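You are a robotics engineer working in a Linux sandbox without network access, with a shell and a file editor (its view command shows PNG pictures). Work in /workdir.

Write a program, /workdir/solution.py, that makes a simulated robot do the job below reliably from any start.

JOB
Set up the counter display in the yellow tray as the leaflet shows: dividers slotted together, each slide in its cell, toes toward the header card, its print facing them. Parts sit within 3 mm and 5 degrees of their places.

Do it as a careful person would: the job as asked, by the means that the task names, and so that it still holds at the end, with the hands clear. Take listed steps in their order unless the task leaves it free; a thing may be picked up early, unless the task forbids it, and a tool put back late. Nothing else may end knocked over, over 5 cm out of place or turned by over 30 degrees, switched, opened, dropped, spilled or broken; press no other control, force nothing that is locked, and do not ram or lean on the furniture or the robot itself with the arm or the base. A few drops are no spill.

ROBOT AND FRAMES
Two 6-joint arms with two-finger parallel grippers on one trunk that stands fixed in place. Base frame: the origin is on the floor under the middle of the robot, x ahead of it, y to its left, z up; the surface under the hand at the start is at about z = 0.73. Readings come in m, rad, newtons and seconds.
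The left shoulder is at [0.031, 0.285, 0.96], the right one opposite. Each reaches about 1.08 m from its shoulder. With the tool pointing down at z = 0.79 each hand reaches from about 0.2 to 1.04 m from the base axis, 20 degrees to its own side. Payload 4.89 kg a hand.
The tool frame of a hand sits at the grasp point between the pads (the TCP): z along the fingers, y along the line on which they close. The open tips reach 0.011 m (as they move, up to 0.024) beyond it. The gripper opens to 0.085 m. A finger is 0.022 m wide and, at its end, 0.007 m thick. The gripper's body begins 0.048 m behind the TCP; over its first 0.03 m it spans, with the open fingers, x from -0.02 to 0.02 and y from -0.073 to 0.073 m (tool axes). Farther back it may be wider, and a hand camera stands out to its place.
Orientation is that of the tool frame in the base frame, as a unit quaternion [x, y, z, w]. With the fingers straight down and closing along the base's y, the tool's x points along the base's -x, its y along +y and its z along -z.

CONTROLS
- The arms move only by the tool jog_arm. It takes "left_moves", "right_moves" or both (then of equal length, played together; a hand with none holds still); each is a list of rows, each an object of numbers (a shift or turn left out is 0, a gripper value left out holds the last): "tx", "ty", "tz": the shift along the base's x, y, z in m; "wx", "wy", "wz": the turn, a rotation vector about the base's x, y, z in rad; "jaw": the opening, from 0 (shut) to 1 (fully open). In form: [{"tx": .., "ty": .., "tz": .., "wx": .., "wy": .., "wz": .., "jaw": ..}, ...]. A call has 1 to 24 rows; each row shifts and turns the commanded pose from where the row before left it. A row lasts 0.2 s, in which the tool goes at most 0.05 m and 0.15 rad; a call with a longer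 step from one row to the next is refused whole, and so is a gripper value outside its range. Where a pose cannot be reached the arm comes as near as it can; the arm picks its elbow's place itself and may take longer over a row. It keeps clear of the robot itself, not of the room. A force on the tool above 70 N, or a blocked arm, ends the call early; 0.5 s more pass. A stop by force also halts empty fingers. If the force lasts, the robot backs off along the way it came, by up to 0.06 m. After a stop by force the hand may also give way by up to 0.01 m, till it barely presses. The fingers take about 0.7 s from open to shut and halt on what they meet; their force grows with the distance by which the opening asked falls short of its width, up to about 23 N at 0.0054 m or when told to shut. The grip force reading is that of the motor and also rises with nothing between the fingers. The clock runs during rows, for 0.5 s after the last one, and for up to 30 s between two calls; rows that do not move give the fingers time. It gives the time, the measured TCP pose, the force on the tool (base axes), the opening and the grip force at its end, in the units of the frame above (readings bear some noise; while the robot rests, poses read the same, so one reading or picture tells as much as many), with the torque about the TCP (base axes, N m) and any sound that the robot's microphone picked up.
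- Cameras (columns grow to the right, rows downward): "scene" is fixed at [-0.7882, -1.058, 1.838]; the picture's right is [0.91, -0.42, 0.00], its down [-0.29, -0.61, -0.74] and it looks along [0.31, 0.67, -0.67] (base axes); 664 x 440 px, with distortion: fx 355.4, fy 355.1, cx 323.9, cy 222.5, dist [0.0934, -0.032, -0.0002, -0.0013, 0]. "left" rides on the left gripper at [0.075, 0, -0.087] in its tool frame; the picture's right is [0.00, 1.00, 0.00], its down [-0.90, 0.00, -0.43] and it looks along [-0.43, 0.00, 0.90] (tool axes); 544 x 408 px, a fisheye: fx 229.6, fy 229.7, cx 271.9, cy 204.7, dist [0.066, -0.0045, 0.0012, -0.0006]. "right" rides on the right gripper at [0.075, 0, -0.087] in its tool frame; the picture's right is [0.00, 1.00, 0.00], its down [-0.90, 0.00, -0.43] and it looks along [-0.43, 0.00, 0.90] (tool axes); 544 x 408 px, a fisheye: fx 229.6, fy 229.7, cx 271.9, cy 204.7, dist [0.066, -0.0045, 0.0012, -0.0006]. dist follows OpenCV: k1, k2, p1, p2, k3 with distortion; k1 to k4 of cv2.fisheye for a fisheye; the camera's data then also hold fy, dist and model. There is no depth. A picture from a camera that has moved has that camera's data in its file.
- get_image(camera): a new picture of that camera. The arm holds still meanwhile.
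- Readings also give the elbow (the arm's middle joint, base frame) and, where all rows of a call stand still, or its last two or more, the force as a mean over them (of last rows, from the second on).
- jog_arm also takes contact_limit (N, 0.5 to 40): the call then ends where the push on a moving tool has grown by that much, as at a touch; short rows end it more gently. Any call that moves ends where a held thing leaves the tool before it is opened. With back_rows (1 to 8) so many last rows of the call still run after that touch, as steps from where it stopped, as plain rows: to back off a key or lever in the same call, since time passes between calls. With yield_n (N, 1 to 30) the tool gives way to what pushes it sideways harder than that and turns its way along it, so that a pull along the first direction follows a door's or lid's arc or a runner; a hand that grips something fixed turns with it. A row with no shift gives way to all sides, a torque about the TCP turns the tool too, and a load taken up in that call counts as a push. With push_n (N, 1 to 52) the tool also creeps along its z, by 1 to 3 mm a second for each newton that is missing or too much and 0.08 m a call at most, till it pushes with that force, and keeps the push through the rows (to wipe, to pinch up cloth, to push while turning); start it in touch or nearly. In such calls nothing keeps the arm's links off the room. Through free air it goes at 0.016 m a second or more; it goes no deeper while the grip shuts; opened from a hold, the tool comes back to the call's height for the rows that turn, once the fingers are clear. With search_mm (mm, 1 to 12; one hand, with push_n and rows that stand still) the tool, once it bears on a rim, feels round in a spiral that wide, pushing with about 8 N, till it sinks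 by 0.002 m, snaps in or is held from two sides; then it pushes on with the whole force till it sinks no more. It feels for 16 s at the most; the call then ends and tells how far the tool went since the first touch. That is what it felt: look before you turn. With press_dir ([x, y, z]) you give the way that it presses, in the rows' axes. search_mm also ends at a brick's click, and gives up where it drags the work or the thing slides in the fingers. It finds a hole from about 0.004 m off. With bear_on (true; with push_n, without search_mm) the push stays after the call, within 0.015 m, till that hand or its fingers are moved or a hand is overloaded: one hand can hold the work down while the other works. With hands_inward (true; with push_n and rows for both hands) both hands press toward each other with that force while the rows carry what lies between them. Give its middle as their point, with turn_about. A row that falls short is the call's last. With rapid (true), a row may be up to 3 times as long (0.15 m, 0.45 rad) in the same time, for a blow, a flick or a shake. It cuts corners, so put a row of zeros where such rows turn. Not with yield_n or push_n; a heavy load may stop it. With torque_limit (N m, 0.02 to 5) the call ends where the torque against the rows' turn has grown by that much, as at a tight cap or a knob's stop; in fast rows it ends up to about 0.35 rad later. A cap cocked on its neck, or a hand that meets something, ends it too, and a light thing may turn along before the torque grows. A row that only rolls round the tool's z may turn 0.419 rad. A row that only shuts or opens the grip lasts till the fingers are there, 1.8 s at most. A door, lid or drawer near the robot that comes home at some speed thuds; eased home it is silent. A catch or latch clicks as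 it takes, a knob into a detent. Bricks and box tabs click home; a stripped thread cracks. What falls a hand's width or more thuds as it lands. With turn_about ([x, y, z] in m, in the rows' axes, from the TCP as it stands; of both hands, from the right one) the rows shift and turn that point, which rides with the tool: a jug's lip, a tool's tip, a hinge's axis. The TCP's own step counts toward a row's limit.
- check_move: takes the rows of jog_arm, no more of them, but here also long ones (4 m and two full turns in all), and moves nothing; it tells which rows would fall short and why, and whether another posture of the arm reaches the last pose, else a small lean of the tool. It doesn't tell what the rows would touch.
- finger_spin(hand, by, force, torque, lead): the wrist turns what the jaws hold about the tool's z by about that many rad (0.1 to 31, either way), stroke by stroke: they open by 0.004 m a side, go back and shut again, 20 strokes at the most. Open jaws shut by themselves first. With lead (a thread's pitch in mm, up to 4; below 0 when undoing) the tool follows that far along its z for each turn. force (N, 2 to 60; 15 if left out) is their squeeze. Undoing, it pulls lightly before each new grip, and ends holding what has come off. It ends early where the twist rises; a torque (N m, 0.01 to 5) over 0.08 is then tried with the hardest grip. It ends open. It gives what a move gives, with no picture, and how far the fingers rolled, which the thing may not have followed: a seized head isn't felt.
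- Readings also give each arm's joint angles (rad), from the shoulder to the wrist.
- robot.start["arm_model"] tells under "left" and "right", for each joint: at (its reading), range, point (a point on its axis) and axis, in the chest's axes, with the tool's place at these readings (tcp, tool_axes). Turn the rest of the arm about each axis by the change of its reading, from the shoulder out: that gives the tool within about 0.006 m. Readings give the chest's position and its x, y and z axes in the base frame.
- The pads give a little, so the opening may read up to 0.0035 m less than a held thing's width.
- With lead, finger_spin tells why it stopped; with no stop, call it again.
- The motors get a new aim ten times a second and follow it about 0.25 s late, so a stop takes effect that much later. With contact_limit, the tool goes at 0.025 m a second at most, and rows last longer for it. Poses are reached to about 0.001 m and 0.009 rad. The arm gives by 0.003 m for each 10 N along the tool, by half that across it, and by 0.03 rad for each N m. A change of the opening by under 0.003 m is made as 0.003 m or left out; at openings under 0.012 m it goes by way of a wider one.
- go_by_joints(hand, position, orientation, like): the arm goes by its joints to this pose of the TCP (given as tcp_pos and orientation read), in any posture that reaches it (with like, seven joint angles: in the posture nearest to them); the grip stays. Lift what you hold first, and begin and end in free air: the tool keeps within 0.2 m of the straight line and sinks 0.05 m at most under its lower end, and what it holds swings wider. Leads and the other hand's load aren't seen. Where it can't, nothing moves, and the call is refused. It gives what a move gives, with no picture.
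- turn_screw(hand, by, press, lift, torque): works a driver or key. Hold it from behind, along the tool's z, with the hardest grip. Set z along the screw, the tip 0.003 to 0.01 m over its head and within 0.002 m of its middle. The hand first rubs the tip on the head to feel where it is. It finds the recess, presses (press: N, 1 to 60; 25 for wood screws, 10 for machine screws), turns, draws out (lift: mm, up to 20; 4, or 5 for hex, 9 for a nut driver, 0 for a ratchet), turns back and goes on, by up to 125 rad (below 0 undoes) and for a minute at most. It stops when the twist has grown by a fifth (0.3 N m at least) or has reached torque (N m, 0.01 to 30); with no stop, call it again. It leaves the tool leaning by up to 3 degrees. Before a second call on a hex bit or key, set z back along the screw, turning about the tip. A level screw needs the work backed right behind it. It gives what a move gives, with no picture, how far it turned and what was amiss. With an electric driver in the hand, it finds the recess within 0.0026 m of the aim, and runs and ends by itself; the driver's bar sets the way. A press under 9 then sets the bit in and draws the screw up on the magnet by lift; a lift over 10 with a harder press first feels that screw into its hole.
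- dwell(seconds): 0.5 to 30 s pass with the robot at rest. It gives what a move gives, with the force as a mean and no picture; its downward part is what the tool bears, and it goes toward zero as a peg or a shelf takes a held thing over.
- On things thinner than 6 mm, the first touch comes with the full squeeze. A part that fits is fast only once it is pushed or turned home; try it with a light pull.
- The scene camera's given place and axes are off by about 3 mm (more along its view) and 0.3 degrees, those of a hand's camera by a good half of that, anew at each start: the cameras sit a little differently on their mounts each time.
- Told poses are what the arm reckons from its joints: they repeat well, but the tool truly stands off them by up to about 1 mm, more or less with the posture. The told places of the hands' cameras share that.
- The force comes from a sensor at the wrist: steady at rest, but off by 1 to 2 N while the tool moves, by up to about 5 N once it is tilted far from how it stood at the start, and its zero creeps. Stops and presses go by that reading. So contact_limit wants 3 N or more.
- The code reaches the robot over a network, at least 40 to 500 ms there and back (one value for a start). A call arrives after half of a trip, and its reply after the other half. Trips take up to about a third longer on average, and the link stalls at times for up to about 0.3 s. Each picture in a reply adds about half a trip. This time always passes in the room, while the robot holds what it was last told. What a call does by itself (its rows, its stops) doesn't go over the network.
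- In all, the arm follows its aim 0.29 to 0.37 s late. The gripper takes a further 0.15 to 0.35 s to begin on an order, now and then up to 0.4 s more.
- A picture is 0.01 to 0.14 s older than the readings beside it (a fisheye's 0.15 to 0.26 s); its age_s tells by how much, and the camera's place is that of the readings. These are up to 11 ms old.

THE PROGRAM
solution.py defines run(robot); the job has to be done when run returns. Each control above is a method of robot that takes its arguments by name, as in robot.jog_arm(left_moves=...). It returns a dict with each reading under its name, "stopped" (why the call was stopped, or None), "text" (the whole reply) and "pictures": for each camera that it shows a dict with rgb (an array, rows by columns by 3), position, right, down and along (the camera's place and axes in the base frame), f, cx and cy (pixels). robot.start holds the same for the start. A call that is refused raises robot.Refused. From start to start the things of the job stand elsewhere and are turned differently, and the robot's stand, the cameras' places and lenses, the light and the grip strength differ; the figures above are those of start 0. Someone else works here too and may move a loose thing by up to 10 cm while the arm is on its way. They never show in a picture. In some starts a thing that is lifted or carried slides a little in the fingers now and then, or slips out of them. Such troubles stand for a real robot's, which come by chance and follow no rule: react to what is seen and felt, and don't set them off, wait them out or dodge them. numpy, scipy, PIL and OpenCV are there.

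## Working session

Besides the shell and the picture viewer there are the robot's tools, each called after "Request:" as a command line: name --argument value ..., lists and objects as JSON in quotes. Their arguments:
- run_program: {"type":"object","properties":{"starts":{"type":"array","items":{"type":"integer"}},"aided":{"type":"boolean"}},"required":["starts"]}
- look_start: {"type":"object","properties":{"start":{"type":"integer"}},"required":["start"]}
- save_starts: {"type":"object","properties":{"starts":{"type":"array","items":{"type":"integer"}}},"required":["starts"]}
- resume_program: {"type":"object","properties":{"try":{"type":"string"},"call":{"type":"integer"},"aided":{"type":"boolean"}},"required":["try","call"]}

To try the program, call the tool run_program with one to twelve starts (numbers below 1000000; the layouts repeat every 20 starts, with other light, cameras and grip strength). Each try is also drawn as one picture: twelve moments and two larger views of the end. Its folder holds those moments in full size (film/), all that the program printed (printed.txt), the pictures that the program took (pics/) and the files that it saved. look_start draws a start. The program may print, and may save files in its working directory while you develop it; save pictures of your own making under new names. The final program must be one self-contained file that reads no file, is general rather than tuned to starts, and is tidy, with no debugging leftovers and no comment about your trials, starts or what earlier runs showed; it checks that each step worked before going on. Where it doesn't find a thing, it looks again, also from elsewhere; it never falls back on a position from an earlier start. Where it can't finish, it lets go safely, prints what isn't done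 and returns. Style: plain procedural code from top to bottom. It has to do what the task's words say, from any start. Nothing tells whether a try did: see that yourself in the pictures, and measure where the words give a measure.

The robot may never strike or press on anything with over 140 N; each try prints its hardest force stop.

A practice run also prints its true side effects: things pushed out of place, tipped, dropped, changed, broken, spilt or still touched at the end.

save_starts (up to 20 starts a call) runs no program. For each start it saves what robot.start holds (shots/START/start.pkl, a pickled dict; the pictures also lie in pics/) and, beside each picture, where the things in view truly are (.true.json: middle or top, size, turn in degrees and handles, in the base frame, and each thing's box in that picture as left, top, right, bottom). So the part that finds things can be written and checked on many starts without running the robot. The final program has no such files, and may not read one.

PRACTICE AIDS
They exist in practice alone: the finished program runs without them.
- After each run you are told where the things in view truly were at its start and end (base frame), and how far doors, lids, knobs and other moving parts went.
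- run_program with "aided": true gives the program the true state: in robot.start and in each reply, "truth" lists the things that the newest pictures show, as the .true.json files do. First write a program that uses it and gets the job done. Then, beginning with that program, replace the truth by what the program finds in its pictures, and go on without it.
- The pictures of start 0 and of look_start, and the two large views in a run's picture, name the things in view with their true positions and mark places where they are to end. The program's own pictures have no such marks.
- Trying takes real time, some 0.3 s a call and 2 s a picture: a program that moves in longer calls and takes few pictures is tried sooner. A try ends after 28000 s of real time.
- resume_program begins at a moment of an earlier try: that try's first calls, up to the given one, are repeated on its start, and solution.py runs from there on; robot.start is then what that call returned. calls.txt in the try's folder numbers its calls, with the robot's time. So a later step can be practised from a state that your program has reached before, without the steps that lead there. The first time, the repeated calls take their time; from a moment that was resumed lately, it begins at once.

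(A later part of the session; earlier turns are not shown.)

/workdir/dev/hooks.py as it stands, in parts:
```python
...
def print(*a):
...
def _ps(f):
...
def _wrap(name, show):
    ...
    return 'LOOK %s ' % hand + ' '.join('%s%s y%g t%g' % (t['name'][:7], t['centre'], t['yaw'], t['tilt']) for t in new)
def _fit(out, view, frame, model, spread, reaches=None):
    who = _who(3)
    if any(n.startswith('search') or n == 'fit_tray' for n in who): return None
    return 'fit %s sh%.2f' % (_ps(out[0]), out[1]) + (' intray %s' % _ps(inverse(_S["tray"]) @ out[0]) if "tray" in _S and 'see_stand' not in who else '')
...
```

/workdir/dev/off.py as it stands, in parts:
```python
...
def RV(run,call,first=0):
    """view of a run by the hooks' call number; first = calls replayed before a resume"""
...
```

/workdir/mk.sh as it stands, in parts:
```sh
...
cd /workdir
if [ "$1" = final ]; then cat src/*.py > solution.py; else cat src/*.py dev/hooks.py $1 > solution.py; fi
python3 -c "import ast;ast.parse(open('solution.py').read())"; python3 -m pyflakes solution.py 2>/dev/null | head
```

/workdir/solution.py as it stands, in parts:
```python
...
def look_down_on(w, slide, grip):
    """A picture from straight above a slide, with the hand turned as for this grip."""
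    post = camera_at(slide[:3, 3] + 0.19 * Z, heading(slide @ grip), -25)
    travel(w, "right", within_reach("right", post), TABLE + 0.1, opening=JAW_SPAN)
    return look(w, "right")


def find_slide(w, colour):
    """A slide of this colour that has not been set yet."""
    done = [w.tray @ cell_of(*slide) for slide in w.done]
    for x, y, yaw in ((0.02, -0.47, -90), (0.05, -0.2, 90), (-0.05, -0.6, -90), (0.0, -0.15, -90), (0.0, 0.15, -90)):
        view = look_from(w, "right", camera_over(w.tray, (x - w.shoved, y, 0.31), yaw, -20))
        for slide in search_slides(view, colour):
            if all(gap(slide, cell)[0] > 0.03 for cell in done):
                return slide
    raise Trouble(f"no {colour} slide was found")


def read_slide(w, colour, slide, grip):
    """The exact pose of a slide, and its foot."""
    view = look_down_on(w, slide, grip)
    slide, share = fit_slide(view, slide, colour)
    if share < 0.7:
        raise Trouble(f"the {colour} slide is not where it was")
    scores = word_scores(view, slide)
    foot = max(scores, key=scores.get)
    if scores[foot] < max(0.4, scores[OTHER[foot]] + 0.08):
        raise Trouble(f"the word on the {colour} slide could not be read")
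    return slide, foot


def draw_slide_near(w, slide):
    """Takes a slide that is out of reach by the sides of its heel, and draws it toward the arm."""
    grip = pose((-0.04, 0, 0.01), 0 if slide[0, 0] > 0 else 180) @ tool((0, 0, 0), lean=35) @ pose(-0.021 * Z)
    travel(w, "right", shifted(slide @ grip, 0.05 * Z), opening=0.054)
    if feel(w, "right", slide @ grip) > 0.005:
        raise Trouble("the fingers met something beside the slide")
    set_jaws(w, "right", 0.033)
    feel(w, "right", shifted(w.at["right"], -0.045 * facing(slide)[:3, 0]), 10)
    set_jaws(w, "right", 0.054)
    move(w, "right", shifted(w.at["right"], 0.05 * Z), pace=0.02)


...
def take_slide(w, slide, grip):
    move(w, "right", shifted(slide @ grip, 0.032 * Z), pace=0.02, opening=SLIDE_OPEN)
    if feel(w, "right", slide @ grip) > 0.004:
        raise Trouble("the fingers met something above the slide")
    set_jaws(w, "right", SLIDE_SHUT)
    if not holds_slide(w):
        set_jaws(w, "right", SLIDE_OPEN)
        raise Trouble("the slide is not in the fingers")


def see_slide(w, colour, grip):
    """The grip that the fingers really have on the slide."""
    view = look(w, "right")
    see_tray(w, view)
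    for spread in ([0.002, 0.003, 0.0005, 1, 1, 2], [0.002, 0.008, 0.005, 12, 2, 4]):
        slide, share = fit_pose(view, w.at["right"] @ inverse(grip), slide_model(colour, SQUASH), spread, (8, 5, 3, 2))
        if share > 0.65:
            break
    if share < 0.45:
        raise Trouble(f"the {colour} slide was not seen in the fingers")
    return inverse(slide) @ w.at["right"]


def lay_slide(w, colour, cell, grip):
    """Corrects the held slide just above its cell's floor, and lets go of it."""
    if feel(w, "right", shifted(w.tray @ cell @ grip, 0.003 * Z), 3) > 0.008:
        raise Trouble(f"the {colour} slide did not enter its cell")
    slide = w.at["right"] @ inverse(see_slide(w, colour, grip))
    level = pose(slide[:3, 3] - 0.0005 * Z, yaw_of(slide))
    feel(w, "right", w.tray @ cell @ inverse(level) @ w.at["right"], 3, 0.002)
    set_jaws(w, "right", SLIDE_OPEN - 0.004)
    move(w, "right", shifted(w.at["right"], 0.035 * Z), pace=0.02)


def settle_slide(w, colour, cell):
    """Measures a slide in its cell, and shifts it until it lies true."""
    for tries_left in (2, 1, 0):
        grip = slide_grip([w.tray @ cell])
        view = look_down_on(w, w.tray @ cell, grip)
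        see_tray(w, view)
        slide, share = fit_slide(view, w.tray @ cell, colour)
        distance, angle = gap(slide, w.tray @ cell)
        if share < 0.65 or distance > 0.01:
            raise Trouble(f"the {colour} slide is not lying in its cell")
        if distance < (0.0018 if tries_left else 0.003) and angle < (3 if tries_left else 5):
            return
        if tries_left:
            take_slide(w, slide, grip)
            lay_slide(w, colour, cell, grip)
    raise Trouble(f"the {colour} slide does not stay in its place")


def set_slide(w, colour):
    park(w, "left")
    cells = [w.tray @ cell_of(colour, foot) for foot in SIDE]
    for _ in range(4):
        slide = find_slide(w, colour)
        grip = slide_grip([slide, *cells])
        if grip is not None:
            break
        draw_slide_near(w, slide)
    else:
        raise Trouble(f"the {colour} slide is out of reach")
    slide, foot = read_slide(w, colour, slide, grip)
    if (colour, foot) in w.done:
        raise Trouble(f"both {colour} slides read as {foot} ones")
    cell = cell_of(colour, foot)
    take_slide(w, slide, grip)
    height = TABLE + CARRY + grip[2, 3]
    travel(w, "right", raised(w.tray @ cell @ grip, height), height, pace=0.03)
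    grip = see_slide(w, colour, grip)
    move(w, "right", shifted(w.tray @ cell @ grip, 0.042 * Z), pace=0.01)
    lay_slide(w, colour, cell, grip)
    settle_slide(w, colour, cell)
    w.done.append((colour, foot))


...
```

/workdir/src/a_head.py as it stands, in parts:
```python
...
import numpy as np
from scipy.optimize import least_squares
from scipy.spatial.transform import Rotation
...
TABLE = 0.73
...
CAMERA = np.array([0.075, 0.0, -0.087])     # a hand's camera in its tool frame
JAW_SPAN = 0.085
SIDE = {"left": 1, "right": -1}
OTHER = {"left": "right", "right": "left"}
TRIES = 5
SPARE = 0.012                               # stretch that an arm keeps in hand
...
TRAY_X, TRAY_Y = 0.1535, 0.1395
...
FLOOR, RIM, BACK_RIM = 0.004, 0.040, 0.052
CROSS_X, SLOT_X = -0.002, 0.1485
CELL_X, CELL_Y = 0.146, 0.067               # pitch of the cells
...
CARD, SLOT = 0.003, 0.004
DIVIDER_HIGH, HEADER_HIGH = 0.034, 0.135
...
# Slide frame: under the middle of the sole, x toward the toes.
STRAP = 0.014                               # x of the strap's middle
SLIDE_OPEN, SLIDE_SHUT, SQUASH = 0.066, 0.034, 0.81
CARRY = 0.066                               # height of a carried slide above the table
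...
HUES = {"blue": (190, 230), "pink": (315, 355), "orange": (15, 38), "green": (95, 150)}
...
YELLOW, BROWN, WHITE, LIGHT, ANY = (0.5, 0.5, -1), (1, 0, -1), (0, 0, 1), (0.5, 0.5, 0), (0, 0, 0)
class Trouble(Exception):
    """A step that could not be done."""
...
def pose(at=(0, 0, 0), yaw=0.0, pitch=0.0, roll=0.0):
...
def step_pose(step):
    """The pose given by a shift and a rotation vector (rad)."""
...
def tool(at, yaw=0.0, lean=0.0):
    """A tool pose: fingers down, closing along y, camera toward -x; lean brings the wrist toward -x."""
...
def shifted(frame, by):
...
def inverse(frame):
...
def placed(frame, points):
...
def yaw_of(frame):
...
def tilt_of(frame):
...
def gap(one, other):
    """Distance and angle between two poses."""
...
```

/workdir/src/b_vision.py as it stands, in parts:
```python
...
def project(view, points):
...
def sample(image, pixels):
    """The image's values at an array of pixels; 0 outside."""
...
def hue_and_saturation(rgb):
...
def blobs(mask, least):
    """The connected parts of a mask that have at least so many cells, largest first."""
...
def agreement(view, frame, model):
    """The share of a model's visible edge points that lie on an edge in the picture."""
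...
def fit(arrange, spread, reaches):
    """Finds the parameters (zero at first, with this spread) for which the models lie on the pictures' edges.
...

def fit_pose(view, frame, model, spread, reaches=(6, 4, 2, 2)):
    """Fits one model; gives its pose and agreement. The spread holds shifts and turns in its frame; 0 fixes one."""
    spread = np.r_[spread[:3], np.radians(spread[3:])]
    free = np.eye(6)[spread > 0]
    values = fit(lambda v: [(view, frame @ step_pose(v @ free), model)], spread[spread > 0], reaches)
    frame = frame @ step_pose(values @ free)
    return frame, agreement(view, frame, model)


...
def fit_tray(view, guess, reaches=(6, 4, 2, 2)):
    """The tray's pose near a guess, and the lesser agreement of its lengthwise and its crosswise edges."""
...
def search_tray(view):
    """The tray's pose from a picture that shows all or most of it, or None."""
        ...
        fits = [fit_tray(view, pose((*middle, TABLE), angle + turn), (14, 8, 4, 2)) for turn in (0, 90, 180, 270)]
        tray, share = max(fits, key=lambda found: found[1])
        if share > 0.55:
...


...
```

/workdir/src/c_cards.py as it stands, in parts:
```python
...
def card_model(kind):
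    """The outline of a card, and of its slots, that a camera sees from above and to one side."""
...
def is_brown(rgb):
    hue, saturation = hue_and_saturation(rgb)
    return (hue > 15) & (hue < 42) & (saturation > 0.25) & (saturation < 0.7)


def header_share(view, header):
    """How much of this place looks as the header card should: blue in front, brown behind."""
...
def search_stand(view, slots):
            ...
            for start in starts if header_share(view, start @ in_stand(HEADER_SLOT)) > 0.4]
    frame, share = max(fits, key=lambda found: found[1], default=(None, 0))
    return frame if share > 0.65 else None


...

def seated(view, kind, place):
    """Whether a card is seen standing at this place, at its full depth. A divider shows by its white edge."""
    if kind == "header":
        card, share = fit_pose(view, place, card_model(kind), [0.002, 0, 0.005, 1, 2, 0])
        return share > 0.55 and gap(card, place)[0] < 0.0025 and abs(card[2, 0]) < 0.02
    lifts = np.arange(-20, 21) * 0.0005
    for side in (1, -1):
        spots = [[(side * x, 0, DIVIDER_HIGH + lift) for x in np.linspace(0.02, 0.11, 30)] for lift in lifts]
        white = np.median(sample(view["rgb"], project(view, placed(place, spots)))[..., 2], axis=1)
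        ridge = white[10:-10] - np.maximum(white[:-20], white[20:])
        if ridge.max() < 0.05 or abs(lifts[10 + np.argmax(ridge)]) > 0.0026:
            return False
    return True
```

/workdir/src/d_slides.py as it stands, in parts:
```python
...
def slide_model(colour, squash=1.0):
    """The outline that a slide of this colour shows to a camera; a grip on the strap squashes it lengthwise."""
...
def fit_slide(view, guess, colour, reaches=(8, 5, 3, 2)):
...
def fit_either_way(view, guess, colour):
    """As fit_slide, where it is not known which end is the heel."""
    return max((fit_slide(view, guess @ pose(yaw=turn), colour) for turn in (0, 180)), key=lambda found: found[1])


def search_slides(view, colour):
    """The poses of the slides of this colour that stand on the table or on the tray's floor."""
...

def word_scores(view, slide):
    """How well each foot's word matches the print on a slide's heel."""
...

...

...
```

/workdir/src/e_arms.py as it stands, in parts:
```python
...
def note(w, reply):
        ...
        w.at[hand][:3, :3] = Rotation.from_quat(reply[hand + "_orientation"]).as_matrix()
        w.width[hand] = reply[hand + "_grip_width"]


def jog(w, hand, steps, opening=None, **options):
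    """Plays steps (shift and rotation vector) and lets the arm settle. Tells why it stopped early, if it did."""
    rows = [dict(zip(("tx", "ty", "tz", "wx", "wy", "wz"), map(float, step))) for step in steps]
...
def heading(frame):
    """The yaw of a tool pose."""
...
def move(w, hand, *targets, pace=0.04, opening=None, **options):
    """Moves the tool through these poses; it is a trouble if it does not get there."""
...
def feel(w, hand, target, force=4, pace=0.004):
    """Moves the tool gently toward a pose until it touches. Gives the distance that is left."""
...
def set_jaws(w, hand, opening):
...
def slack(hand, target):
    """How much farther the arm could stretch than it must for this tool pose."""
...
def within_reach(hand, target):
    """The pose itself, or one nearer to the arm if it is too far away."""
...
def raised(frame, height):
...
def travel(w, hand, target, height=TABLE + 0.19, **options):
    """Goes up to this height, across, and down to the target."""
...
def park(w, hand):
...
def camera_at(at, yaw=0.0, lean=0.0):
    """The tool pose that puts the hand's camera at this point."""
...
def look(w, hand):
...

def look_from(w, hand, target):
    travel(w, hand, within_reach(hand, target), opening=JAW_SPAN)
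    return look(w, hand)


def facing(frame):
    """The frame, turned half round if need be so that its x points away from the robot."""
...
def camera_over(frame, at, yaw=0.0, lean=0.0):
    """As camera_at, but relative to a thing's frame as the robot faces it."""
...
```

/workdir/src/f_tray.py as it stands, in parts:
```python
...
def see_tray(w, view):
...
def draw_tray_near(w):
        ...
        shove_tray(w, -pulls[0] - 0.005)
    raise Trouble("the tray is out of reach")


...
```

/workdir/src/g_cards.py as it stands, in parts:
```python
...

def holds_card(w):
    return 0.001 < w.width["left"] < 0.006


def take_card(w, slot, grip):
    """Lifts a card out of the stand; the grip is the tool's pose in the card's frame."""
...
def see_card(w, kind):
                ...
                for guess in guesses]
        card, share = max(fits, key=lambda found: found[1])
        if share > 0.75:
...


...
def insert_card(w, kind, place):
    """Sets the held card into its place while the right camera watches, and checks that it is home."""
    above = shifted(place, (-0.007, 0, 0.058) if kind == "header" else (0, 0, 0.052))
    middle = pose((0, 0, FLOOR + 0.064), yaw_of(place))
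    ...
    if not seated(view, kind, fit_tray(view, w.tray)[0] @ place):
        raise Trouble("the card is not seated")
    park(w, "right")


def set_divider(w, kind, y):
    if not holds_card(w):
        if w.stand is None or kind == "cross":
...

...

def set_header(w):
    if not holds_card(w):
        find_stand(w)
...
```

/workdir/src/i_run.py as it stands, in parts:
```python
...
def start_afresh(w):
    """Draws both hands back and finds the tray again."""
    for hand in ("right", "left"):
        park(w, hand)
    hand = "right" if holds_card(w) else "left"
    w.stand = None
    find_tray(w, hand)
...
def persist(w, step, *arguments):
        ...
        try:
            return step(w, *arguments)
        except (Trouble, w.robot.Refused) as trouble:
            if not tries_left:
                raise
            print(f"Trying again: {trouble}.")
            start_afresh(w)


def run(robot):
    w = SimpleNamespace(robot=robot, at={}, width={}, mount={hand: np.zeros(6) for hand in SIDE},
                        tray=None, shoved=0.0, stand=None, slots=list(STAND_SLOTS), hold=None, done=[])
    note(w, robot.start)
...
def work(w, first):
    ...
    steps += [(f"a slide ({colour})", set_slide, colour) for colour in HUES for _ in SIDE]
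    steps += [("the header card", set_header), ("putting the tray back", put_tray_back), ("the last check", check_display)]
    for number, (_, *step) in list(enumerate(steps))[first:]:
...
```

View /tmp/w.png

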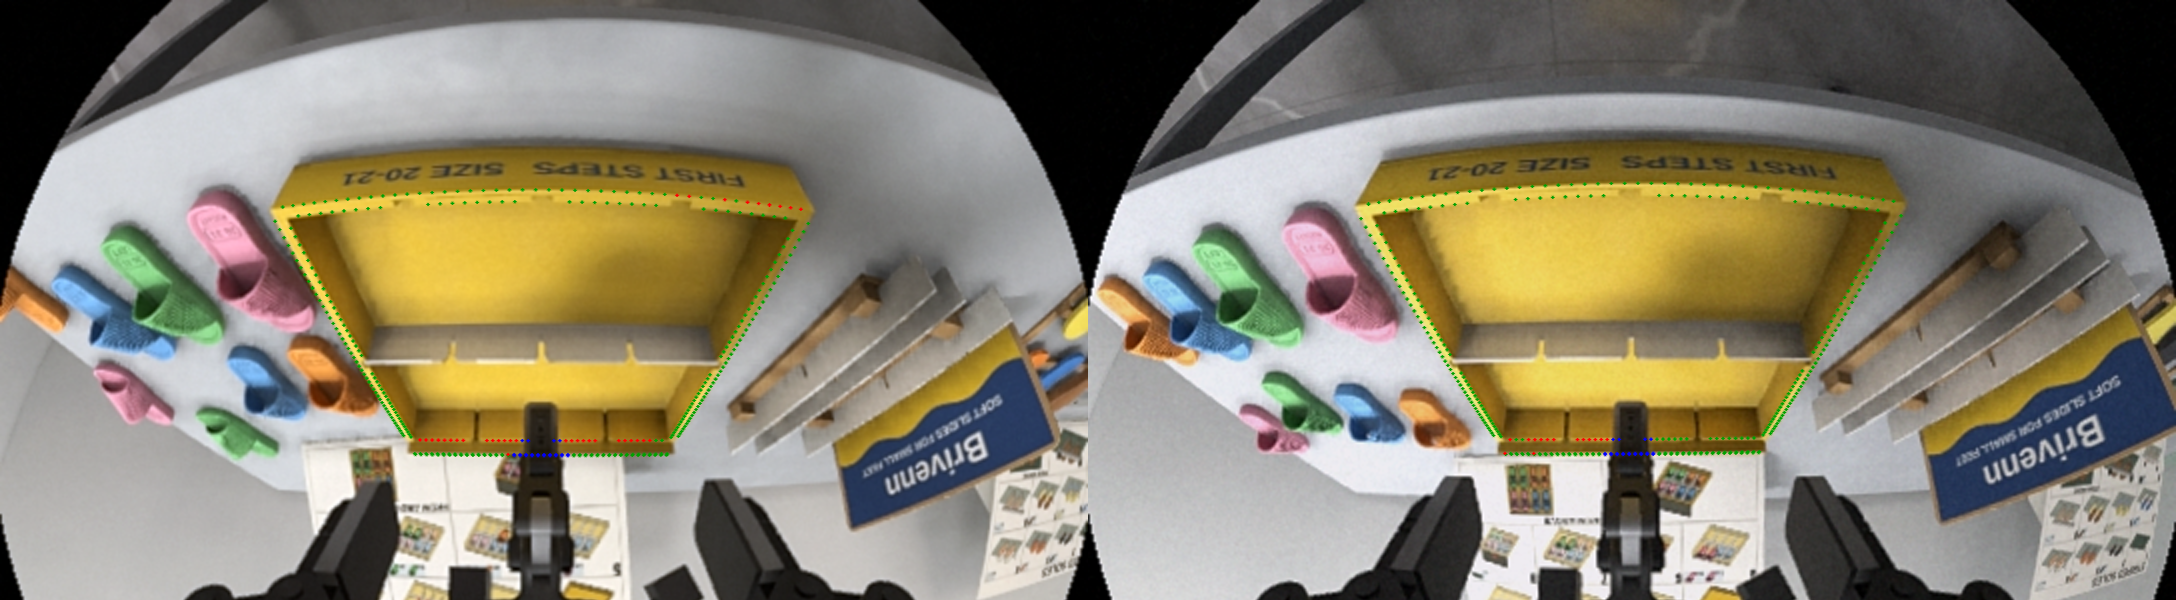

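```bash
cd /workdir && python3 - <<'E'
s=open('/workdir/src/c_cards.py').read()
s=s[:s.index('def seated')]+'''def seated(view, kind, place):
    """Whether a card is seen standing at this place, at its full depth."""
    if kind == "header":
        card, share = fit_pose(view, place, card_model(kind), [0.002, 0, 0.005, 1, 2, 0])
        return share > 0.55 and gap(card, place)[0] < 0.0025 and abs(card[2, 0]) < 0.02
    far = -np.sign(placed(inverse(place), view["pose"][:3, 3])[1]) * CARD / 2
    lifts = np.arange(-20, 21) * 0.0005
    for side in (1, -1):
        spots = [[(side * x, far, DIVIDER_HIGH + lift) for x in np.linspace(0.02, 0.11, 30)] for lift in lifts]
        rgb = sample(view["rgb"], project(view, placed(place, spots)))
        yellow = np.median(rgb @ YELLOW / (rgb @ LIGHT + 0.01), axis=1)
        rise = yellow[8:] - yellow[:-8]
        if rise.max() < 0.15 or not -0.0015 < lifts[4 + np.argmax(rise)] < 0.0035:
            return False
    return True
'''
open('/workdir/src/c_cards.py','w').write(s)
E
cat > /tmp/t.py <<'E'
exec(open('/workdir/dev/off.py').read())
def prof(view,place):
    far = -np.sign(placed(inverse(place), view["pose"][:3, 3])[1]) * CARD / 2
    lifts = np.arange(-20, 21) * 0.0005; o=''
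    for side in (1, -1):
        spots = [[(side * x, far, DIVIDER_HIGH + lift) for x in np.linspace(0.02, 0.11, 30)] for lift in lifts]
        rgb = sample(view["rgb"], project(view, placed(place, spots)))
        yellow = np.median(rgb @ YELLOW / (rgb @ LIGHT + 0.01), axis=1)
        rise = yellow[8:] - yellow[:-8]; o+=' %.2f %4.1f'%(rise.max(),1000*lifts[4+np.argmax(rise)])
    return 'TF'[not seated(view,'long',place)]+o
for r,cs in ((7,(42,45)),(8,(19,22,41,44)),(10,(18,21)),((11,9),(44,)),((11,17),(51,)),((11,13),(53,74,95,116))):
    for c in cs:
        v=RV(r,c); t,sh=fit_tray(v,v['tray']); print(r,c,'%.2f'%sh,' | '.join(prof(v,t@p) for p in [pose((CROSS_X,0,FLOOR),-90)]+[pose((CROSS_X,y,FLOOR)) for y in (-CELL_Y,0,CELL_Y)]))
E
python3 /tmp/t.py; sed -n '/=== 7/,/=== 9/p' runs/011_start13/log.txt | grep -vE "LOOK|travel" | cut -c1-150
```

```text
7 42 0.96 F 0.24  8.0 0.25  6.5 | F 0.14  8.0 0.00  0.5 | F -0.01 -7.0 0.00  6.0 | F 0.14  8.0 0.01 -6.5
7 45 1.00 T 0.33  3.0 0.27  1.5 | F 0.13  8.0 0.00 -6.0 | F -0.00 -2.5 0.00  5.5 | F 0.13  8.0 0.01  1.0
8 19 0.90 F 0.24  8.0 0.08 -7.0 | F 0.31  8.0 0.36  7.5 | F 0.01  7.5 0.01 -2.5 | F 0.12 -5.0 0.11 -5.0
8 22 0.88 F 0.12  1.5 0.06  8.0 | T 0.29  1.5 0.34  1.5 | F 0.02  7.5 0.01 -0.5 | F 0.11 -5.0 0.10 -4.5
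8 41 0.96 F 0.04  7.5 0.07 -3.5 | T 0.38  2.0 0.41  1.5 | F 0.35  8.0 0.41  8.0 | F 0.12  0.0 0.09 -0.5
8 44 0.98 F 0.04  7.0 0.07  8.0 | T 0.38  1.5 0.41  1.5 | T 0.31  2.0 0.39  2.0 | F 0.12  0.5 0.08 -0.5
10 18 0.98 F 0.16  1.0 0.05 -2.5 | T 0.42  1.5 0.40  1.0 | T 0.41  1.5 0.38  1.5 | F 0.01 -8.0 0.01  8.0
10 21 0.99 F 0.14  1.0 0.23  4.0 | T 0.42  1.0 0.40  1.0 | T 0.40  1.5 0.38  2.0 | T 0.37  1.5 0.32  2.0
(11, 9) 44 0.80 T 0.36  2.0 0.30  0.5 | F 0.09  7.0 0.00 -6.5 | F -0.00 -8.0 0.00 -8.0 | F 0.12  6.5 0.00 -3.5
(11, 17) 51 0.98 T 0.34  1.0 0.26 -0.5 | F 0.13  7.5 0.00 -5.0 | F -0.00 -8.0 0.00 -8.0 | F 0.16  8.0 0.00  1.0
(11, 13) 53 0.97 T 0.25  1.0 0.27  1.0 | F 0.00  0.0 0.21  7.5 | F 0.00 -7.5 -0.00 -8.0 | F 0.00  3.5 0.15  7.0
(11, 13) 74 0.92 F 0.27  6.5 0.22  2.5 | T 0.38  1.5 0.36  1.0 | F 0.03 -5.5 0.02 -1.5 | F -0.00 -7.5 -0.00  5.0
(11, 13) 95 0.87 F 0.22  4.0 0.18  3.0 | T 0.35  2.0 0.41  1.5 | T 0.32  1.5 0.33  1.0 | F 0.01 -8.0 0.02  5.0
(11, 13) 116 0.86 F 0.21  3.5 0.06  4.5 | T 0.35  2.0 0.37  2.0 | F 0.07  2.0 0.07  1.5 | T 0.28  1.0 0.31  1.0
117  252 === 7 set_slide ('blue',)
120  261 find_slide<set_slide: blue [684.7 -277.2 730.0] y-2.7 p0.0 r0.0 | [894.1 -189.1 730.0] y-2.4 p0.0 r0.0
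123  269 read_slide<set_slide: fit [684.8 -277.6 730.0] y-2.4 p0.0 r0.0 sh0.97 intray [56.5 371.3 0.0] y178.9 p0.0 r0.0
123  269 read_slide<set_slide: WORD L0.32 R0.80
124  270 take_slide<set_slide: r [698.6 -274.8 805.7] h87.6 F[0.1, -1.0, 0.1] w66.2 g0.1 
125  273 feel<take_slide: r [699.0 -274.7 773.4] h87.6 F[0.6, -1.6, 1.0] w65.9 g0.1 
126  276 set_jaws<take_slide: r [698.9 -274.5 774.2] h87.6 F[-0.4, -1.5, 3.7] w36.7 g6.8 
129  285 see_tray<see_slide: tray [749.3 92.1 730.0] y178.8 p0.0 r0.0 sh1.00
129  285 see_slide<set_slide: fit [675.6 59.1 794.7] y178.4 p0.7 r1.1 sh0.95 intray [73.0 34.5 64.7] y-0.4 p0.7 r1.1
130  286 set_slide: r [662.4 55.2 819.8] h-91.3 F[0.0, -0.1, -0.5] w36.4 g5.5 
131  290 feel<lay_slide: r [662.4 54.2 780.8] h-90.7 F[0.4, -0.2, 0.3] w36.4 g5.8 
132  290 see_tray<see_slide: tray [749.2 91.8 730.0] y178.7 p0.0 r0.0 sh0.95
132  290 see_slide<lay_slide: fit [677.5 59.3 737.5] y179.2 p-0.8 r-0.2 sh0.97 intray [71.0 34.1 7.5] y0.5 p-0.8 r-0.2
133  291 feel<lay_slide: r [662.6 55.2 778.6] h-90.7 F[0.2, 0.0, 2.7] w36.4 g5.4 
134  293 set_jaws<lay_slide: r [662.7 55.2 777.7] h-91.2 F[-0.3, -0.2, 0.6] w61.9 g0.1 
135  295 lay_slide<set_slide: r [662.4 55.0 812.9] h-91.2 F[0.2, -0.5, -0.5] w61.9 g0.2 
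137  297 see_tray<settle_slide: tray [749.5 92.1 730.0] y178.9 p0.0 r0.0 sh1.00
137  297 settle_slide<set_slide: fit [676.2 59.2 734.0] y179.1 p0.0 r0.0 sh0.91 intray [72.7 34.3 4.0] y0.2 p0.0 r0.0
138  298 take_slide<settle_slide: r [661.7 56.0 809.4] h-91.4 F[0.4, -0.6, 0.2] w65.9 g0.1 
139  301 feel<take_slide: r [662.1 55.8 776.6] h-90.8 F[0.4, -0.4, 0.5] w65.9 g0.1 
140  304 set_jaws<take_slide: r [662.0 55.4 777.5] h-90.8 F[0.7, -0.5, 1.9] w36.7 g6.5 
141  305 feel<lay_slide: r [663.1 57.4 779.6] h-90.8 F[0.2, -0.1, 0.1] w36.7 g5.7 
142  305 see_tray<see_slide: tray [749.1 92.3 730.0] y178.8 p0.0 r0.0 sh0.98
142  305 see_slide<lay_slide: fit [678.8 61.4 736.4] y178.7 p-0.5 r0.7 sh0.97 intray [69.6 32.4 6.4] y-0.1 p-0.5 r0.7
143  307 feel<lay_slide: r [662.1 56.5 778.3] h-90.8 F[0.4, -0.4, -0.1] w36.7 g5.1 
144  309 set_jaws<lay_slide: r [662.0 56.4 777.5] h-90.8 F[0.5, -0.2, 0.4] w61.9 g0.0 
145  310 lay_slide<settle_slide: r [662.1 56.5 812.5] h-90.8 F[0.2, -0.2, 0.2] w61.9 g0.0 
147  312 see_tray<settle_slide: tray [749.2 92.1 730.0] y178.8 p0.0 r0.0 sh1.00
147  312 settle_slide<set_slide: fit [675.9 60.1 734.0] y179.5 p0.0 r0.0 sh0.93 intray [72.6 33.4 4.0] y0.6 p0.0 r0.0
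147  312 === 8 set_slide ('blue',)
149  317 find_slide<set_slide: blue [893.9 -189.1 730.0] y-2.4 p0.0 r0.0
152  326 read_slide<set_slide: fit [894.2 -189.1 730.0] y-1.3 p0.0 r0.0 sh0.95 intray [-150.7 278.2 0.0] y179.9 p0.0 r0.0
152  326 read_slide<set_slide: WORD L0.89 R0.51
153  327 take_slide<set_slide: r [908.4 -188.1 804.7] h88.9 F[0.6, -0.7, 0.3] w65.9 g0.2 
154  330 feel<take_slide: r [908.3 -188.3 772.5] h88.8 F[0.2, -0.6, 0.7] w65.9 g0.1 
155  333 set_jaws<take_slide: r [908.5 -187.7 773.3] h88.8 F[-0.2, -0.4, 3.3] w37.1 g6.3 
158  342 see_tray<see_slide: tray [749.2 92.1 730.0] y178.8 p0.0 r0.0 sh0.79
158  342 see_slide<set_slide: fit [678.9 -5.6 794.2] y177.6 p1.8 r0.2 sh0.90 intray [68.3 99.2 64.2] y-1.2 p1.8 r0.2
159  343 set_slide: r [661.4 -9.9 819.7] h-90.2 F[0.4, -0.3, 0.1] w36.7 g5.0 
160  346 feel<lay_slide: r [661.5 -9.7 780.8] h-89.6 F[0.5, 0.0, 0.5] w36.7 g4.8 
161  346 see_tray<see_slide: tray [749.3 92.2 730.0] y178.7 p0.0 r0.0 sh1.00
161  346 see_slide<lay_slide: fit [676.4 -7.1 737.4] y179.1 p-0.1 r-0.4 sh0.72 intray [70.7 101.0 7.4] y0.4 p-0.1 r-0.4
162  348 feel<lay_slide: r [660.5 -9.5 777.9] h-90.1 F[0.8, -0.3, 0.9] w36.7 g4.8 
163  350 set_jaws<lay_slide: r [660.5 -9.5 777.9] h-90.1 F[0.5, -0.1, 0.6] w62.3 g0.1 
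164  352 lay_slide<set_slide: r [660.4 -9.5 813.1] h-90.2 F[0.4, 0.1, -0.2] w62.3 g0.1 
166  354 see_tray<settle_slide: tray [749.2 92.3 730.0] y178.8 p0.0 r0.0 sh0.98
166  354 settle_slide<set_slide: fit [673.6 -7.7 734.0] y179.1 p0.0 r0.0 sh0.97 intray [73.5 101.6 4.0] y0.3 p0.0 r0.0
167  355 take_slide<settle_slide: r [660.1 -11.4 809.4] h-91.2 F[0.8, -0.4, 0.3] w66.2 g0.0 
168  358 feel<take_slide: r [658.5 -10.0 776.9] h-90.7 F[0.3, -0.4, 0.6] w66.2 g0.0 
169  361 set_jaws<take_slide: r [658.5 -10.3 777.4] h-90.7 F[-0.1, -0.1, 3.6] w36.7 g6.1 
170  362 feel<lay_slide: r [662.6 -9.3 779.5] h-91.2 F[0.7, 0.0, -0.1] w36.4 g5.5 
171  362 see_tray<see_slide: tray [749.0 92.2 730.0] y178.7 p0.0 r0.0 sh1.00
171  362 see_slide<lay_slide: fit [675.5 -6.5 736.6] y177.1 p1.1 r0.0 sh0.76 intray [71.2 100.4 6.6] y-1.6 p1.1 r0.0
172  364 feel<lay_slide: r [662.8 -10.3 777.5] h-90.0 F[0.4, 0.4, 0.3] w36.4 g5.1 STOP stopped in row 5 (right hand): the force on the tool changed by
173  366 set_jaws<lay_slide: r [662.8 -10.3 777.5] h-90.0 F[1.0, 0.1, 0.4] w61.9 g0.0 
174  368 lay_slide<settle_slide: r [662.7 -10.3 812.9] h-90.0 F[0.7, -0.3, -0.5] w61.9 g0.1 
176  370 see_tray<settle_slide: tray [749.0 92.3 730.0] y178.8 p0.0 r0.0 sh0.98
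176  370 settle_slide<set_slide: fit [675.8 -7.4 734.0] y179.5 p0.0 r0.0 sh0.94 intray [71.0 101.3 4.0] y0.8 p0.0 r0.0
176  370 === 9 set_slide ('pink',)
```

```bash
cd /workdir && python3 - <<'E'
def sub(f,*pairs):
    s=open(f).read()
    for a,b in zip(pairs[::2],pairs[1::2]):
        assert a in s,(f,a); s=s.replace(a,b,1)
    open(f,'w').write(s)
sub('src/c_cards.py','-0.0015 < lifts[4 + np.argmax(rise)] < 0.0035','-0.002 < lifts[4 + np.argmax(rise)] < 0.004')
sub('src/a_head.py','STRAP = 0.014                               # x of the strap\'s middle','STRAP, STRAP_LONG = 0.0135, 0.0476          # x of the strap\'s middle, and its length',
 'SLIDE_OPEN, SLIDE_SHUT, SQUASH = 0.066, 0.034, 0.81','SLIDE_OPEN, SLIDE_SHUT = 0.066, 0.034',
 'from scipy.optimize','from scipy.ndimage import label\nfrom scipy.optimize')
sub('src/b_vision.py','''def fit_pose(view, frame, model, spread, reaches=(6, 4, 2, 2)):
    """Fits one model; gives its pose and agreement. The spread holds shifts and turns in its frame; 0 fixes one."""
    spread = np.r_[spread[:3], np.radians(spread[3:])]
    free = np.eye(6)[spread > 0]
    values = fit(lambda v: [(view, frame @ step_pose(v @ free), model)], spread[spread > 0], reaches)
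    frame = frame @ step_pose(values @ free)
    return frame, agreement(view, frame, model)
''','''def fit_pose(views, frame, model, spread, reaches=(6, 4, 2, 2)):
    """Fits one model; gives its pose and agreement. The spread holds shifts and turns in its frame; 0 fixes one."""
    spread = np.r_[spread[:3], np.radians(spread[3:])]
    free = np.eye(6)[spread > 0]
    values = fit(lambda v: [(view, frame @ step_pose(v @ free), model) for view in views], spread[spread > 0], reaches)
    frame = frame @ step_pose(values @ free)
    return frame, np.mean([agreement(view, frame, model) for view in views])


def best_of(fits):
    return max(fits, key=lambda found: found[1], default=(None, 0))
''','''        tray, share = max(fits, key=lambda found: found[1])''','''        tray, share = best_of(fits)''')
import re,glob
for f in glob.glob('src/*.py'):
    s=open(f).read(); s=re.sub(r'(?<!def )fit_pose\(view,','fit_pose([view],',s)
    s=s.replace('max(fits, key=lambda found: found[1], default=(None, 0))\n    return frame if','best_of(fits)\n    return frame if').replace('card, share = max(fits, key=lambda found: found[1])','card, share = best_of(fits)')
    open(f,'w').write(s)
sub('src/d_slides.py','''    return max((fit_slide(view, guess @ pose(yaw=turn), colour) for turn in (0, 180)), key=lambda found: found[1])
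''','''    return best_of(fit_slide(view, guess @ pose(yaw=turn), colour) for turn in (0, 180))


def colour_mask(rgb, colour):
    hue, saturation = hue_and_saturation(rgb)
    return np.uint8((hue > HUES[colour][0]) & (hue < HUES[colour][1]) & (saturation > 0.22))
''','''    hue, saturation = hue_and_saturation(rgb)
    mask = (hue > HUES[colour][0]) & (hue < HUES[colour][1]) & (saturation > 0.22) & clear
    groups = []
    for blob in blobs(cv2.morphologyEx(np.uint8(mask), cv2.MORPH_OPEN, np.ones((3, 3), np.uint8)), 0.003 / cell ** 2):
''','''    mask = cv2.morphologyEx(colour_mask(rgb, colour) * clear, cv2.MORPH_OPEN, np.ones((3, 3), np.uint8))
    groups = []
    for blob in blobs(mask, 0.003 / cell ** 2):
''','''def word_scores''','''def search_stray(views, colour, near, others):
    """The pose, however tilted, of the slide that these pictures show near a point, or None. The
    space that has its colour in all pictures, less that of the other slides, tells where to start."""
    across, up = np.arange(-0.16, 0.16, 0.004), np.arange(0, 0.12, 0.004)
    grid = np.stack(np.meshgrid(across, across, up, indexing="ij"), -1) + (near[0], near[1], TABLE)
    solid = np.all([sample(colour_mask(view["rgb"], colour), project(view, grid)) for view in views], axis=0)
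    for other in others:
        x, y, z = np.moveaxis(placed(inverse(other), grid), -1, 0)
        solid &= (np.abs(x) > 0.07) | (np.abs(y) > 0.03) | (z > np.where(x < -0.02, 0.03, 0.045))
    labels, count = label(solid)
    bodies = [grid[labels == k + 1] for k in range(count) if np.sum(labels == k + 1) > 300]
    for body in sorted(bodies, key=lambda body: np.linalg.norm((body.mean(axis=0) - near)[:2]))[:2]:
        axis = np.linalg.eigh(np.cov(body.T))[1][:, 2]
        yaw, pitch = np.degrees([np.arctan2(axis[1], axis[0]), -np.arcsin(axis[2])])
        starts = [pose(body.mean(axis=0), yaw, pitch, roll) @ pose(yaw=turn) @ pose((-0.003, 0, -0.016))
                  for roll in range(0, 360, 45) for turn in (0, 180)]
        fits = [fit_pose(views, start, slide_model(colour), [0.01] * 3 + [25, 10, 10], (12, 7, 4)) for start in starts]
        slide, share = fit_pose(views, best_of(fits)[0], slide_model(colour), [0.005] * 3 + [10, 5, 5])
        if share > 0.5:
            return slide
    return None


def word_scores''')
sub('src/e_arms.py','''        w.width[hand] = reply[hand + "_grip_width"]
''','''        w.width[hand] = reply[hand + "_grip_width"]
        if w.holds[hand]:
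            w.last_held[hand] = w.at[hand][:3, 3]
        w.holds[hand] = w.width[hand] > 0.001 and reply[hand + "_finger_force"] > 2
''','''def look_from(w, hand, target):
    travel(w, hand, within_reach(hand, target), opening=JAW_SPAN)
''','''def look_from(w, hand, target, height=TABLE + 0.19):
    travel(w, hand, within_reach(hand, target), height, opening=None if w.holds[hand] else JAW_SPAN)
''')
s=open('src/g_cards.py').read()
s=s.replace('''def holds_card(w):
    return 0.001 < w.width["left"] < 0.006


''','').replace('holds_card(w)','w.holds["left"]')
open('src/g_cards.py','w').write(s)
sub('src/g_cards.py','''    if not w.holds["left"]:
        set_jaws(w, "left", opening)
        raise Trouble("the card is not in the fingers")
    w.hold = inverse(grip)
    move(w, "left", target(0.06), pace=0.012)
    if not w.holds["left"]:
        raise Trouble("the card slipped out of the fingers")
    w.slots = [other for other in w.slots if other != slot]
''','''    if not w.holds["left"] or w.width["left"] > 2 * CARD:
        set_jaws(w, "left", opening)
        raise Trouble("the card is not in the fingers")
    w.hold, w.loose = inverse(grip), True
    w.slots = [other for other in w.slots if other != slot]
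    move(w, "left", target(0.06), pace=0.012)
''','''        raise Trouble("the card is not seated")
''','''        raise Trouble("the card is not seated")
    w.loose = False
''','''def set_divider(w, kind, y):
    if not w.holds["left"]:''','''def set_divider(w, kind, y):
    if not w.loose:''','''def set_header(w):
    if not w.holds["left"]:''','''def set_header(w):
    if not w.loose:''','''    above = shifted(place, (-0.007''','''    if not w.holds["left"]:
        raise Trouble("the card is lost")
    above = shifted(place, (-0.007''')
sub('src/i_run.py','''    for hand in ("right", "left"):
        park(w, hand)
    hand = "right" if holds_card(w) else "left"
''','''    if w.holds["right"]:
        put_slide_down(w)
    for hand in ("right", "left"):
        park(w, hand)
    hand = "right" if w.holds["left"] else "left"
''','''at={}, width={}, mount={hand: np.zeros(6) for hand in SIDE},
                        tray=None,''','''at={}, width={}, holds={hand: False for hand in SIDE}, last_held={},
                        mount={hand: np.zeros(6) for hand in SIDE}, loose=False, origin=None, grip=None, tray=None,''',
'''        try:
            return step(w, *arguments)
        except (Trouble, w.robot.Refused) as trouble:
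            if not tries_left:
                raise
            print(f"Trying again: {trouble}.")
            start_afresh(w)
''','''        try:
            if tries_left < TRIES - 1:
                start_afresh(w)
            return step(w, *arguments)
        except (Trouble, w.robot.Refused) as trouble:
            if not tries_left:
                raise
            print(f"Trying again: {trouble}.")
''','''    steps += [("the header card"''','''    steps += [("checking the slides", check_slides), ("the header card"''')
E
cat > src/h_slides.py <<'E'


# ---------------------------------------------------------------- setting the slides

def cell_of(colour, foot):
    row, column = {"blue": (1, 1), "pink": (1, -1), "orange": (-1, 1), "green": (-1, -1)}[colour]
    return pose((CROSS_X + row * CELL_X / 2, (column + SIDE[foot] / 2) * CELL_Y, FLOOR))


def strap_grip(yaw, lean):
    """The tool's pose in a slide's frame for a grip on the strap, fore and aft, with the tips above the sole."""
    high = 0.019 + 0.011 * abs(np.sin(np.radians(lean))) + 0.014 * np.cos(np.radians(lean))
    return tool((STRAP, 0, high), yaw, lean) @ pose(-0.008 * Z)


def can_reach(target):
    return abs(heading(target)) < 135 and all(slack("right", shifted(target, lift * Z)) > SPARE for lift in (0, CARRY))


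def slide_grip(places):
    """A grip with which the right arm reaches a slide at all these places, or None."""
    side = -90 if places[-1][0, 0] > 0 else 90
    for yaw, lean in ((side, -25), (side, -12), (side, 0), (-side, 0), (-side, 15), (side, 15)):
        if all(can_reach(place @ strap_grip(yaw, lean)) for place in places):
            return strap_grip(yaw, lean)
    return None


def look_down_on(w, slide, grip):
    """A picture from straight above a slide, with the hand turned as for this grip."""
    return look_from(w, "right", camera_at(slide[:3, 3] + 0.19 * Z, heading(slide @ grip), -25), TABLE + 0.1)


def find_slide(w, colour):
    """A slide of this colour that has not been set yet."""
    done = [w.tray @ cell_of(*slide) for slide in w.done]
    for x, y, yaw in ((0.02, -0.54, -90), (0.05, -0.2, 90), (-0.05, -0.7, -90), (0.0, -0.3, -90), (0.0, 0.1, -90)):
        view = look_from(w, "right", camera_over(w.tray, (x - w.shoved, y, 0.31), yaw, -15))
        for slide in search_slides(view, colour):
            if all(gap(slide, cell)[0] > 0.03 for cell in done):
                return slide
    raise Trouble(f"no {colour} slide was found")


def read_slide(w, colour, slide, grip):
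    """The exact pose of a slide, and its foot."""
    view = look_down_on(w, slide, grip)
    slide, share = fit_slide(view, slide, colour)
    if share < 0.7:
        raise Trouble(f"the {colour} slide is not where it was")
    scores = word_scores(view, slide)
    foot = max(scores, key=scores.get)
    if scores[foot] < max(0.4, scores[OTHER[foot]] + 0.08):
        raise Trouble(f"the word on the {colour} slide could not be read")
    return slide, foot


def draw_slide_near(w, slide):
    """Takes a slide that is out of reach by the sides of its heel, and draws it toward the arm."""
    grip = tool((-0.04, 0, 0.01), 0 if slide[0, 0] > 0 else 180, 35) @ pose(-0.021 * Z)
    travel(w, "right", shifted(slide @ grip, 0.05 * Z), opening=0.054)
    if feel(w, "right", slide @ grip) > 0.005:
        raise Trouble("the fingers met something beside the slide")
    set_jaws(w, "right", 0.033)
    feel(w, "right", shifted(w.at["right"], -0.045 * facing(slide)[:3, 0]), 10)
    set_jaws(w, "right", 0.054)
    move(w, "right", shifted(w.at["right"], 0.05 * Z), pace=0.02)


def take_slide(w, slide, grip):
    move(w, "right", shifted(slide @ grip, 0.032 * Z), pace=0.02, opening=SLIDE_OPEN)
    if feel(w, "right", slide @ grip) > 0.004:
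        raise Trouble("the fingers met something above the slide")
    set_jaws(w, "right", SLIDE_SHUT)
    if not w.holds["right"] or w.width["right"] > STRAP_LONG:
        set_jaws(w, "right", SLIDE_OPEN)
        raise Trouble("the slide is not in the fingers")
    w.grip, w.loose = grip, True


def let_go_of_slide(w):
    set_jaws(w, "right", SLIDE_OPEN - 0.004)
    move(w, "right", shifted(w.at["right"], 0.035 * Z), pace=0.02)


def put_slide_down(w):
    """Sets the held slide down on the table, at the free spot that it came from."""
    target = min((w.origin @ pose(yaw=turn) @ w.grip for turn in (0, 180)), key=lambda frame: abs(heading(frame)))
    target = within_reach("right", target)
    travel(w, "right", shifted(target, 0.04 * Z), max(TABLE + 0.13, w.at["right"][2, 3] + 0.06), pace=0.03)
    feel(w, "right", target, 3)
    let_go_of_slide(w)


def find_stray(w, colour):
    """The pose of a slide that has left the fingers, from pictures all round the place."""
    near, others = w.last_held["right"], [w.tray @ cell_of(*slide) for slide in w.done if slide[0] == colour]
    for yaws, out in (((-100, 0, 100), 0.1), ((120, 40, -60), 0.13)):
        posts = [pose((*near[:2], TABLE), yaw) @ camera_at((-out, 0, 0.25), lean=10) for yaw in yaws]
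        slide = search_stray([look_from(w, "right", post) for post in posts], colour, near, others)
        if slide is not None:
            return slide
    raise Trouble(f"the {colour} slide that left the fingers was not found")


def fetch_stray(w, colour):
    """Brings a slide that has left the fingers back onto its sole, on the table."""
    for _ in range(3):
        slide = find_stray(w, colour)
        if tilt_of(slide) < 10 and slide[2, 3] < TABLE + 0.008 and gap(slide, w.tray)[0] > TRAY_X:
            w.loose = False
            return
        choices = []
        for yaw in (-90, 90):
            for lean in range(-95, 96, 5):
                target = slide @ strap_grip(yaw, lean)
                slant = 180 - tilt_of(target)
                if can_reach(target) and slant < 50 and placed(target, CAMERA)[2] > TABLE + 0.085:
                    choices.append((slant ** 2 + 0.3 * lean ** 2 + 1000 * (lean > 20), yaw, lean))
        if not choices:
            raise Trouble(f"the {colour} slide lies so that it cannot be taken")
        _, yaw, lean = min(choices)
        travel(w, "right", shifted(slide @ strap_grip(yaw, lean), 0.04 * Z), opening=SLIDE_OPEN)
        take_slide(w, slide, strap_grip(yaw, lean))
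        w.grip = strap_grip(yaw, np.clip(lean, -45, 30))
        put_slide_down(w)
    raise Trouble(f"the {colour} slide does not come to lie on its sole")


def see_slide(w, colour):
    """Finds how the slide lies in the fingers."""
    view = look(w, "right")
    see_tray(w, view)
    model = slide_model(colour, (w.width["right"] + 0.003) / STRAP_LONG)
    for spread in ([0.0001, 0.003, 0.0005, 1, 0.3, 0.5], [0.001, 0.008, 0.005, 12, 2, 4]):
        slide, share = fit_pose([view], w.at["right"] @ inverse(w.grip), model, spread, (8, 5, 3, 2))
        if share > 0.6:
            break
    if share < 0.45 or not w.holds["right"]:
        raise Trouble(f"the {colour} slide was not seen in the fingers")
    w.grip = inverse(slide) @ w.at["right"]


def lay_slide(w, colour, cell):
    """Corrects the held slide just above its cell's floor, and lets go of it."""
    if feel(w, "right", shifted(w.tray @ cell @ w.grip, 0.003 * Z), 3) > 0.008:
        raise Trouble(f"the {colour} slide did not enter its cell")
    see_slide(w, colour)
    for _ in range(3):
        slide = w.at["right"] @ inverse(w.grip)
        target = w.tray @ cell @ inverse(pose(slide[:3, 3] - 0.001 * Z, yaw_of(slide))) @ w.at["right"]
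        feel(w, "right", target, 3, 0.002)
        if np.linalg.norm((target - w.at["right"])[:2, 3]) < 0.0007:
            break
    let_go_of_slide(w)


def settle_slide(w, colour, cell):
    """Measures a slide in its cell, and shifts it until it lies true."""
    for tries_left in (2, 1, 0):
        grip = slide_grip([w.tray @ cell])
        if grip is None:
            raise Trouble("the tray is out of reach")
        view = look_down_on(w, w.tray @ cell, grip)
        see_tray(w, view)
        slide, share = fit_slide(view, w.tray @ cell, colour)
        distance, angle = gap(slide, w.tray @ cell)
        if share < 0.65 or distance > 0.01:
            raise Trouble(f"the {colour} slide is not lying in its cell")
        if distance < (0.0018 if tries_left else 0.003) and angle < (3 if tries_left else 5):
            w.loose = False
            return
        if tries_left:
            take_slide(w, slide, grip)
            lay_slide(w, colour, cell)
    raise Trouble(f"the {colour} slide does not stay in its place")


def set_slide(w, colour):
    park(w, "left")
    if w.loose:
        fetch_stray(w, colour)
    cells = [w.tray @ cell_of(colour, foot) for foot in SIDE]
    for _ in range(4):
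        slide = find_slide(w, colour)
        grip = slide_grip([slide, *cells])
        if grip is not None:
            break
        draw_slide_near(w, slide)
    else:
        raise Trouble(f"the {colour} slide is out of reach")
    w.origin, foot = read_slide(w, colour, slide, grip)
    if (colour, foot) in w.done:
        raise Trouble(f"both {colour} slides read as {foot} ones")
    cell, height = cell_of(colour, foot), TABLE + CARRY + grip[2, 3]
    take_slide(w, w.origin, grip)
    travel(w, "right", raised(w.tray @ cell @ grip, height), height, pace=0.03)
    see_slide(w, colour)
    move(w, "right", shifted(w.tray @ cell @ w.grip, 0.042 * Z), pace=0.01)
    lay_slide(w, colour, cell)
    settle_slide(w, colour, cell)
    w.done.append((colour, foot))


def check_slides(w):
    """Looks at all slides together, and closely at any that seems to have been shifted."""
    view = look_from(w, "right", camera_over(w.tray, (0, -0.06, 0.27), -90, -25))
    see_tray(w, view)
    fits = [fit_slide(view, w.tray @ cell_of(*slide), slide[0], (4, 2, 2)) for slide in w.done]
    for (colour, foot), (slide, share) in zip(w.done, fits):
        distance, angle = gap(slide, w.tray @ cell_of(colour, foot))
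        if share < 0.4 or distance > 0.002 or angle > 3:
            settle_slide(w, colour, cell_of(colour, foot))
E
sed -i 's/def _fit(out, view, frame/def _fit(out, views, frame/' dev/hooks.py
cat >> dev/hooks.py <<'E'
_wrap('search_stray', lambda out, *a: 'STRAY ' + (_ps(out) if out is not None else 'None'))
E
./mk.sh
```

```text
(no output)
```

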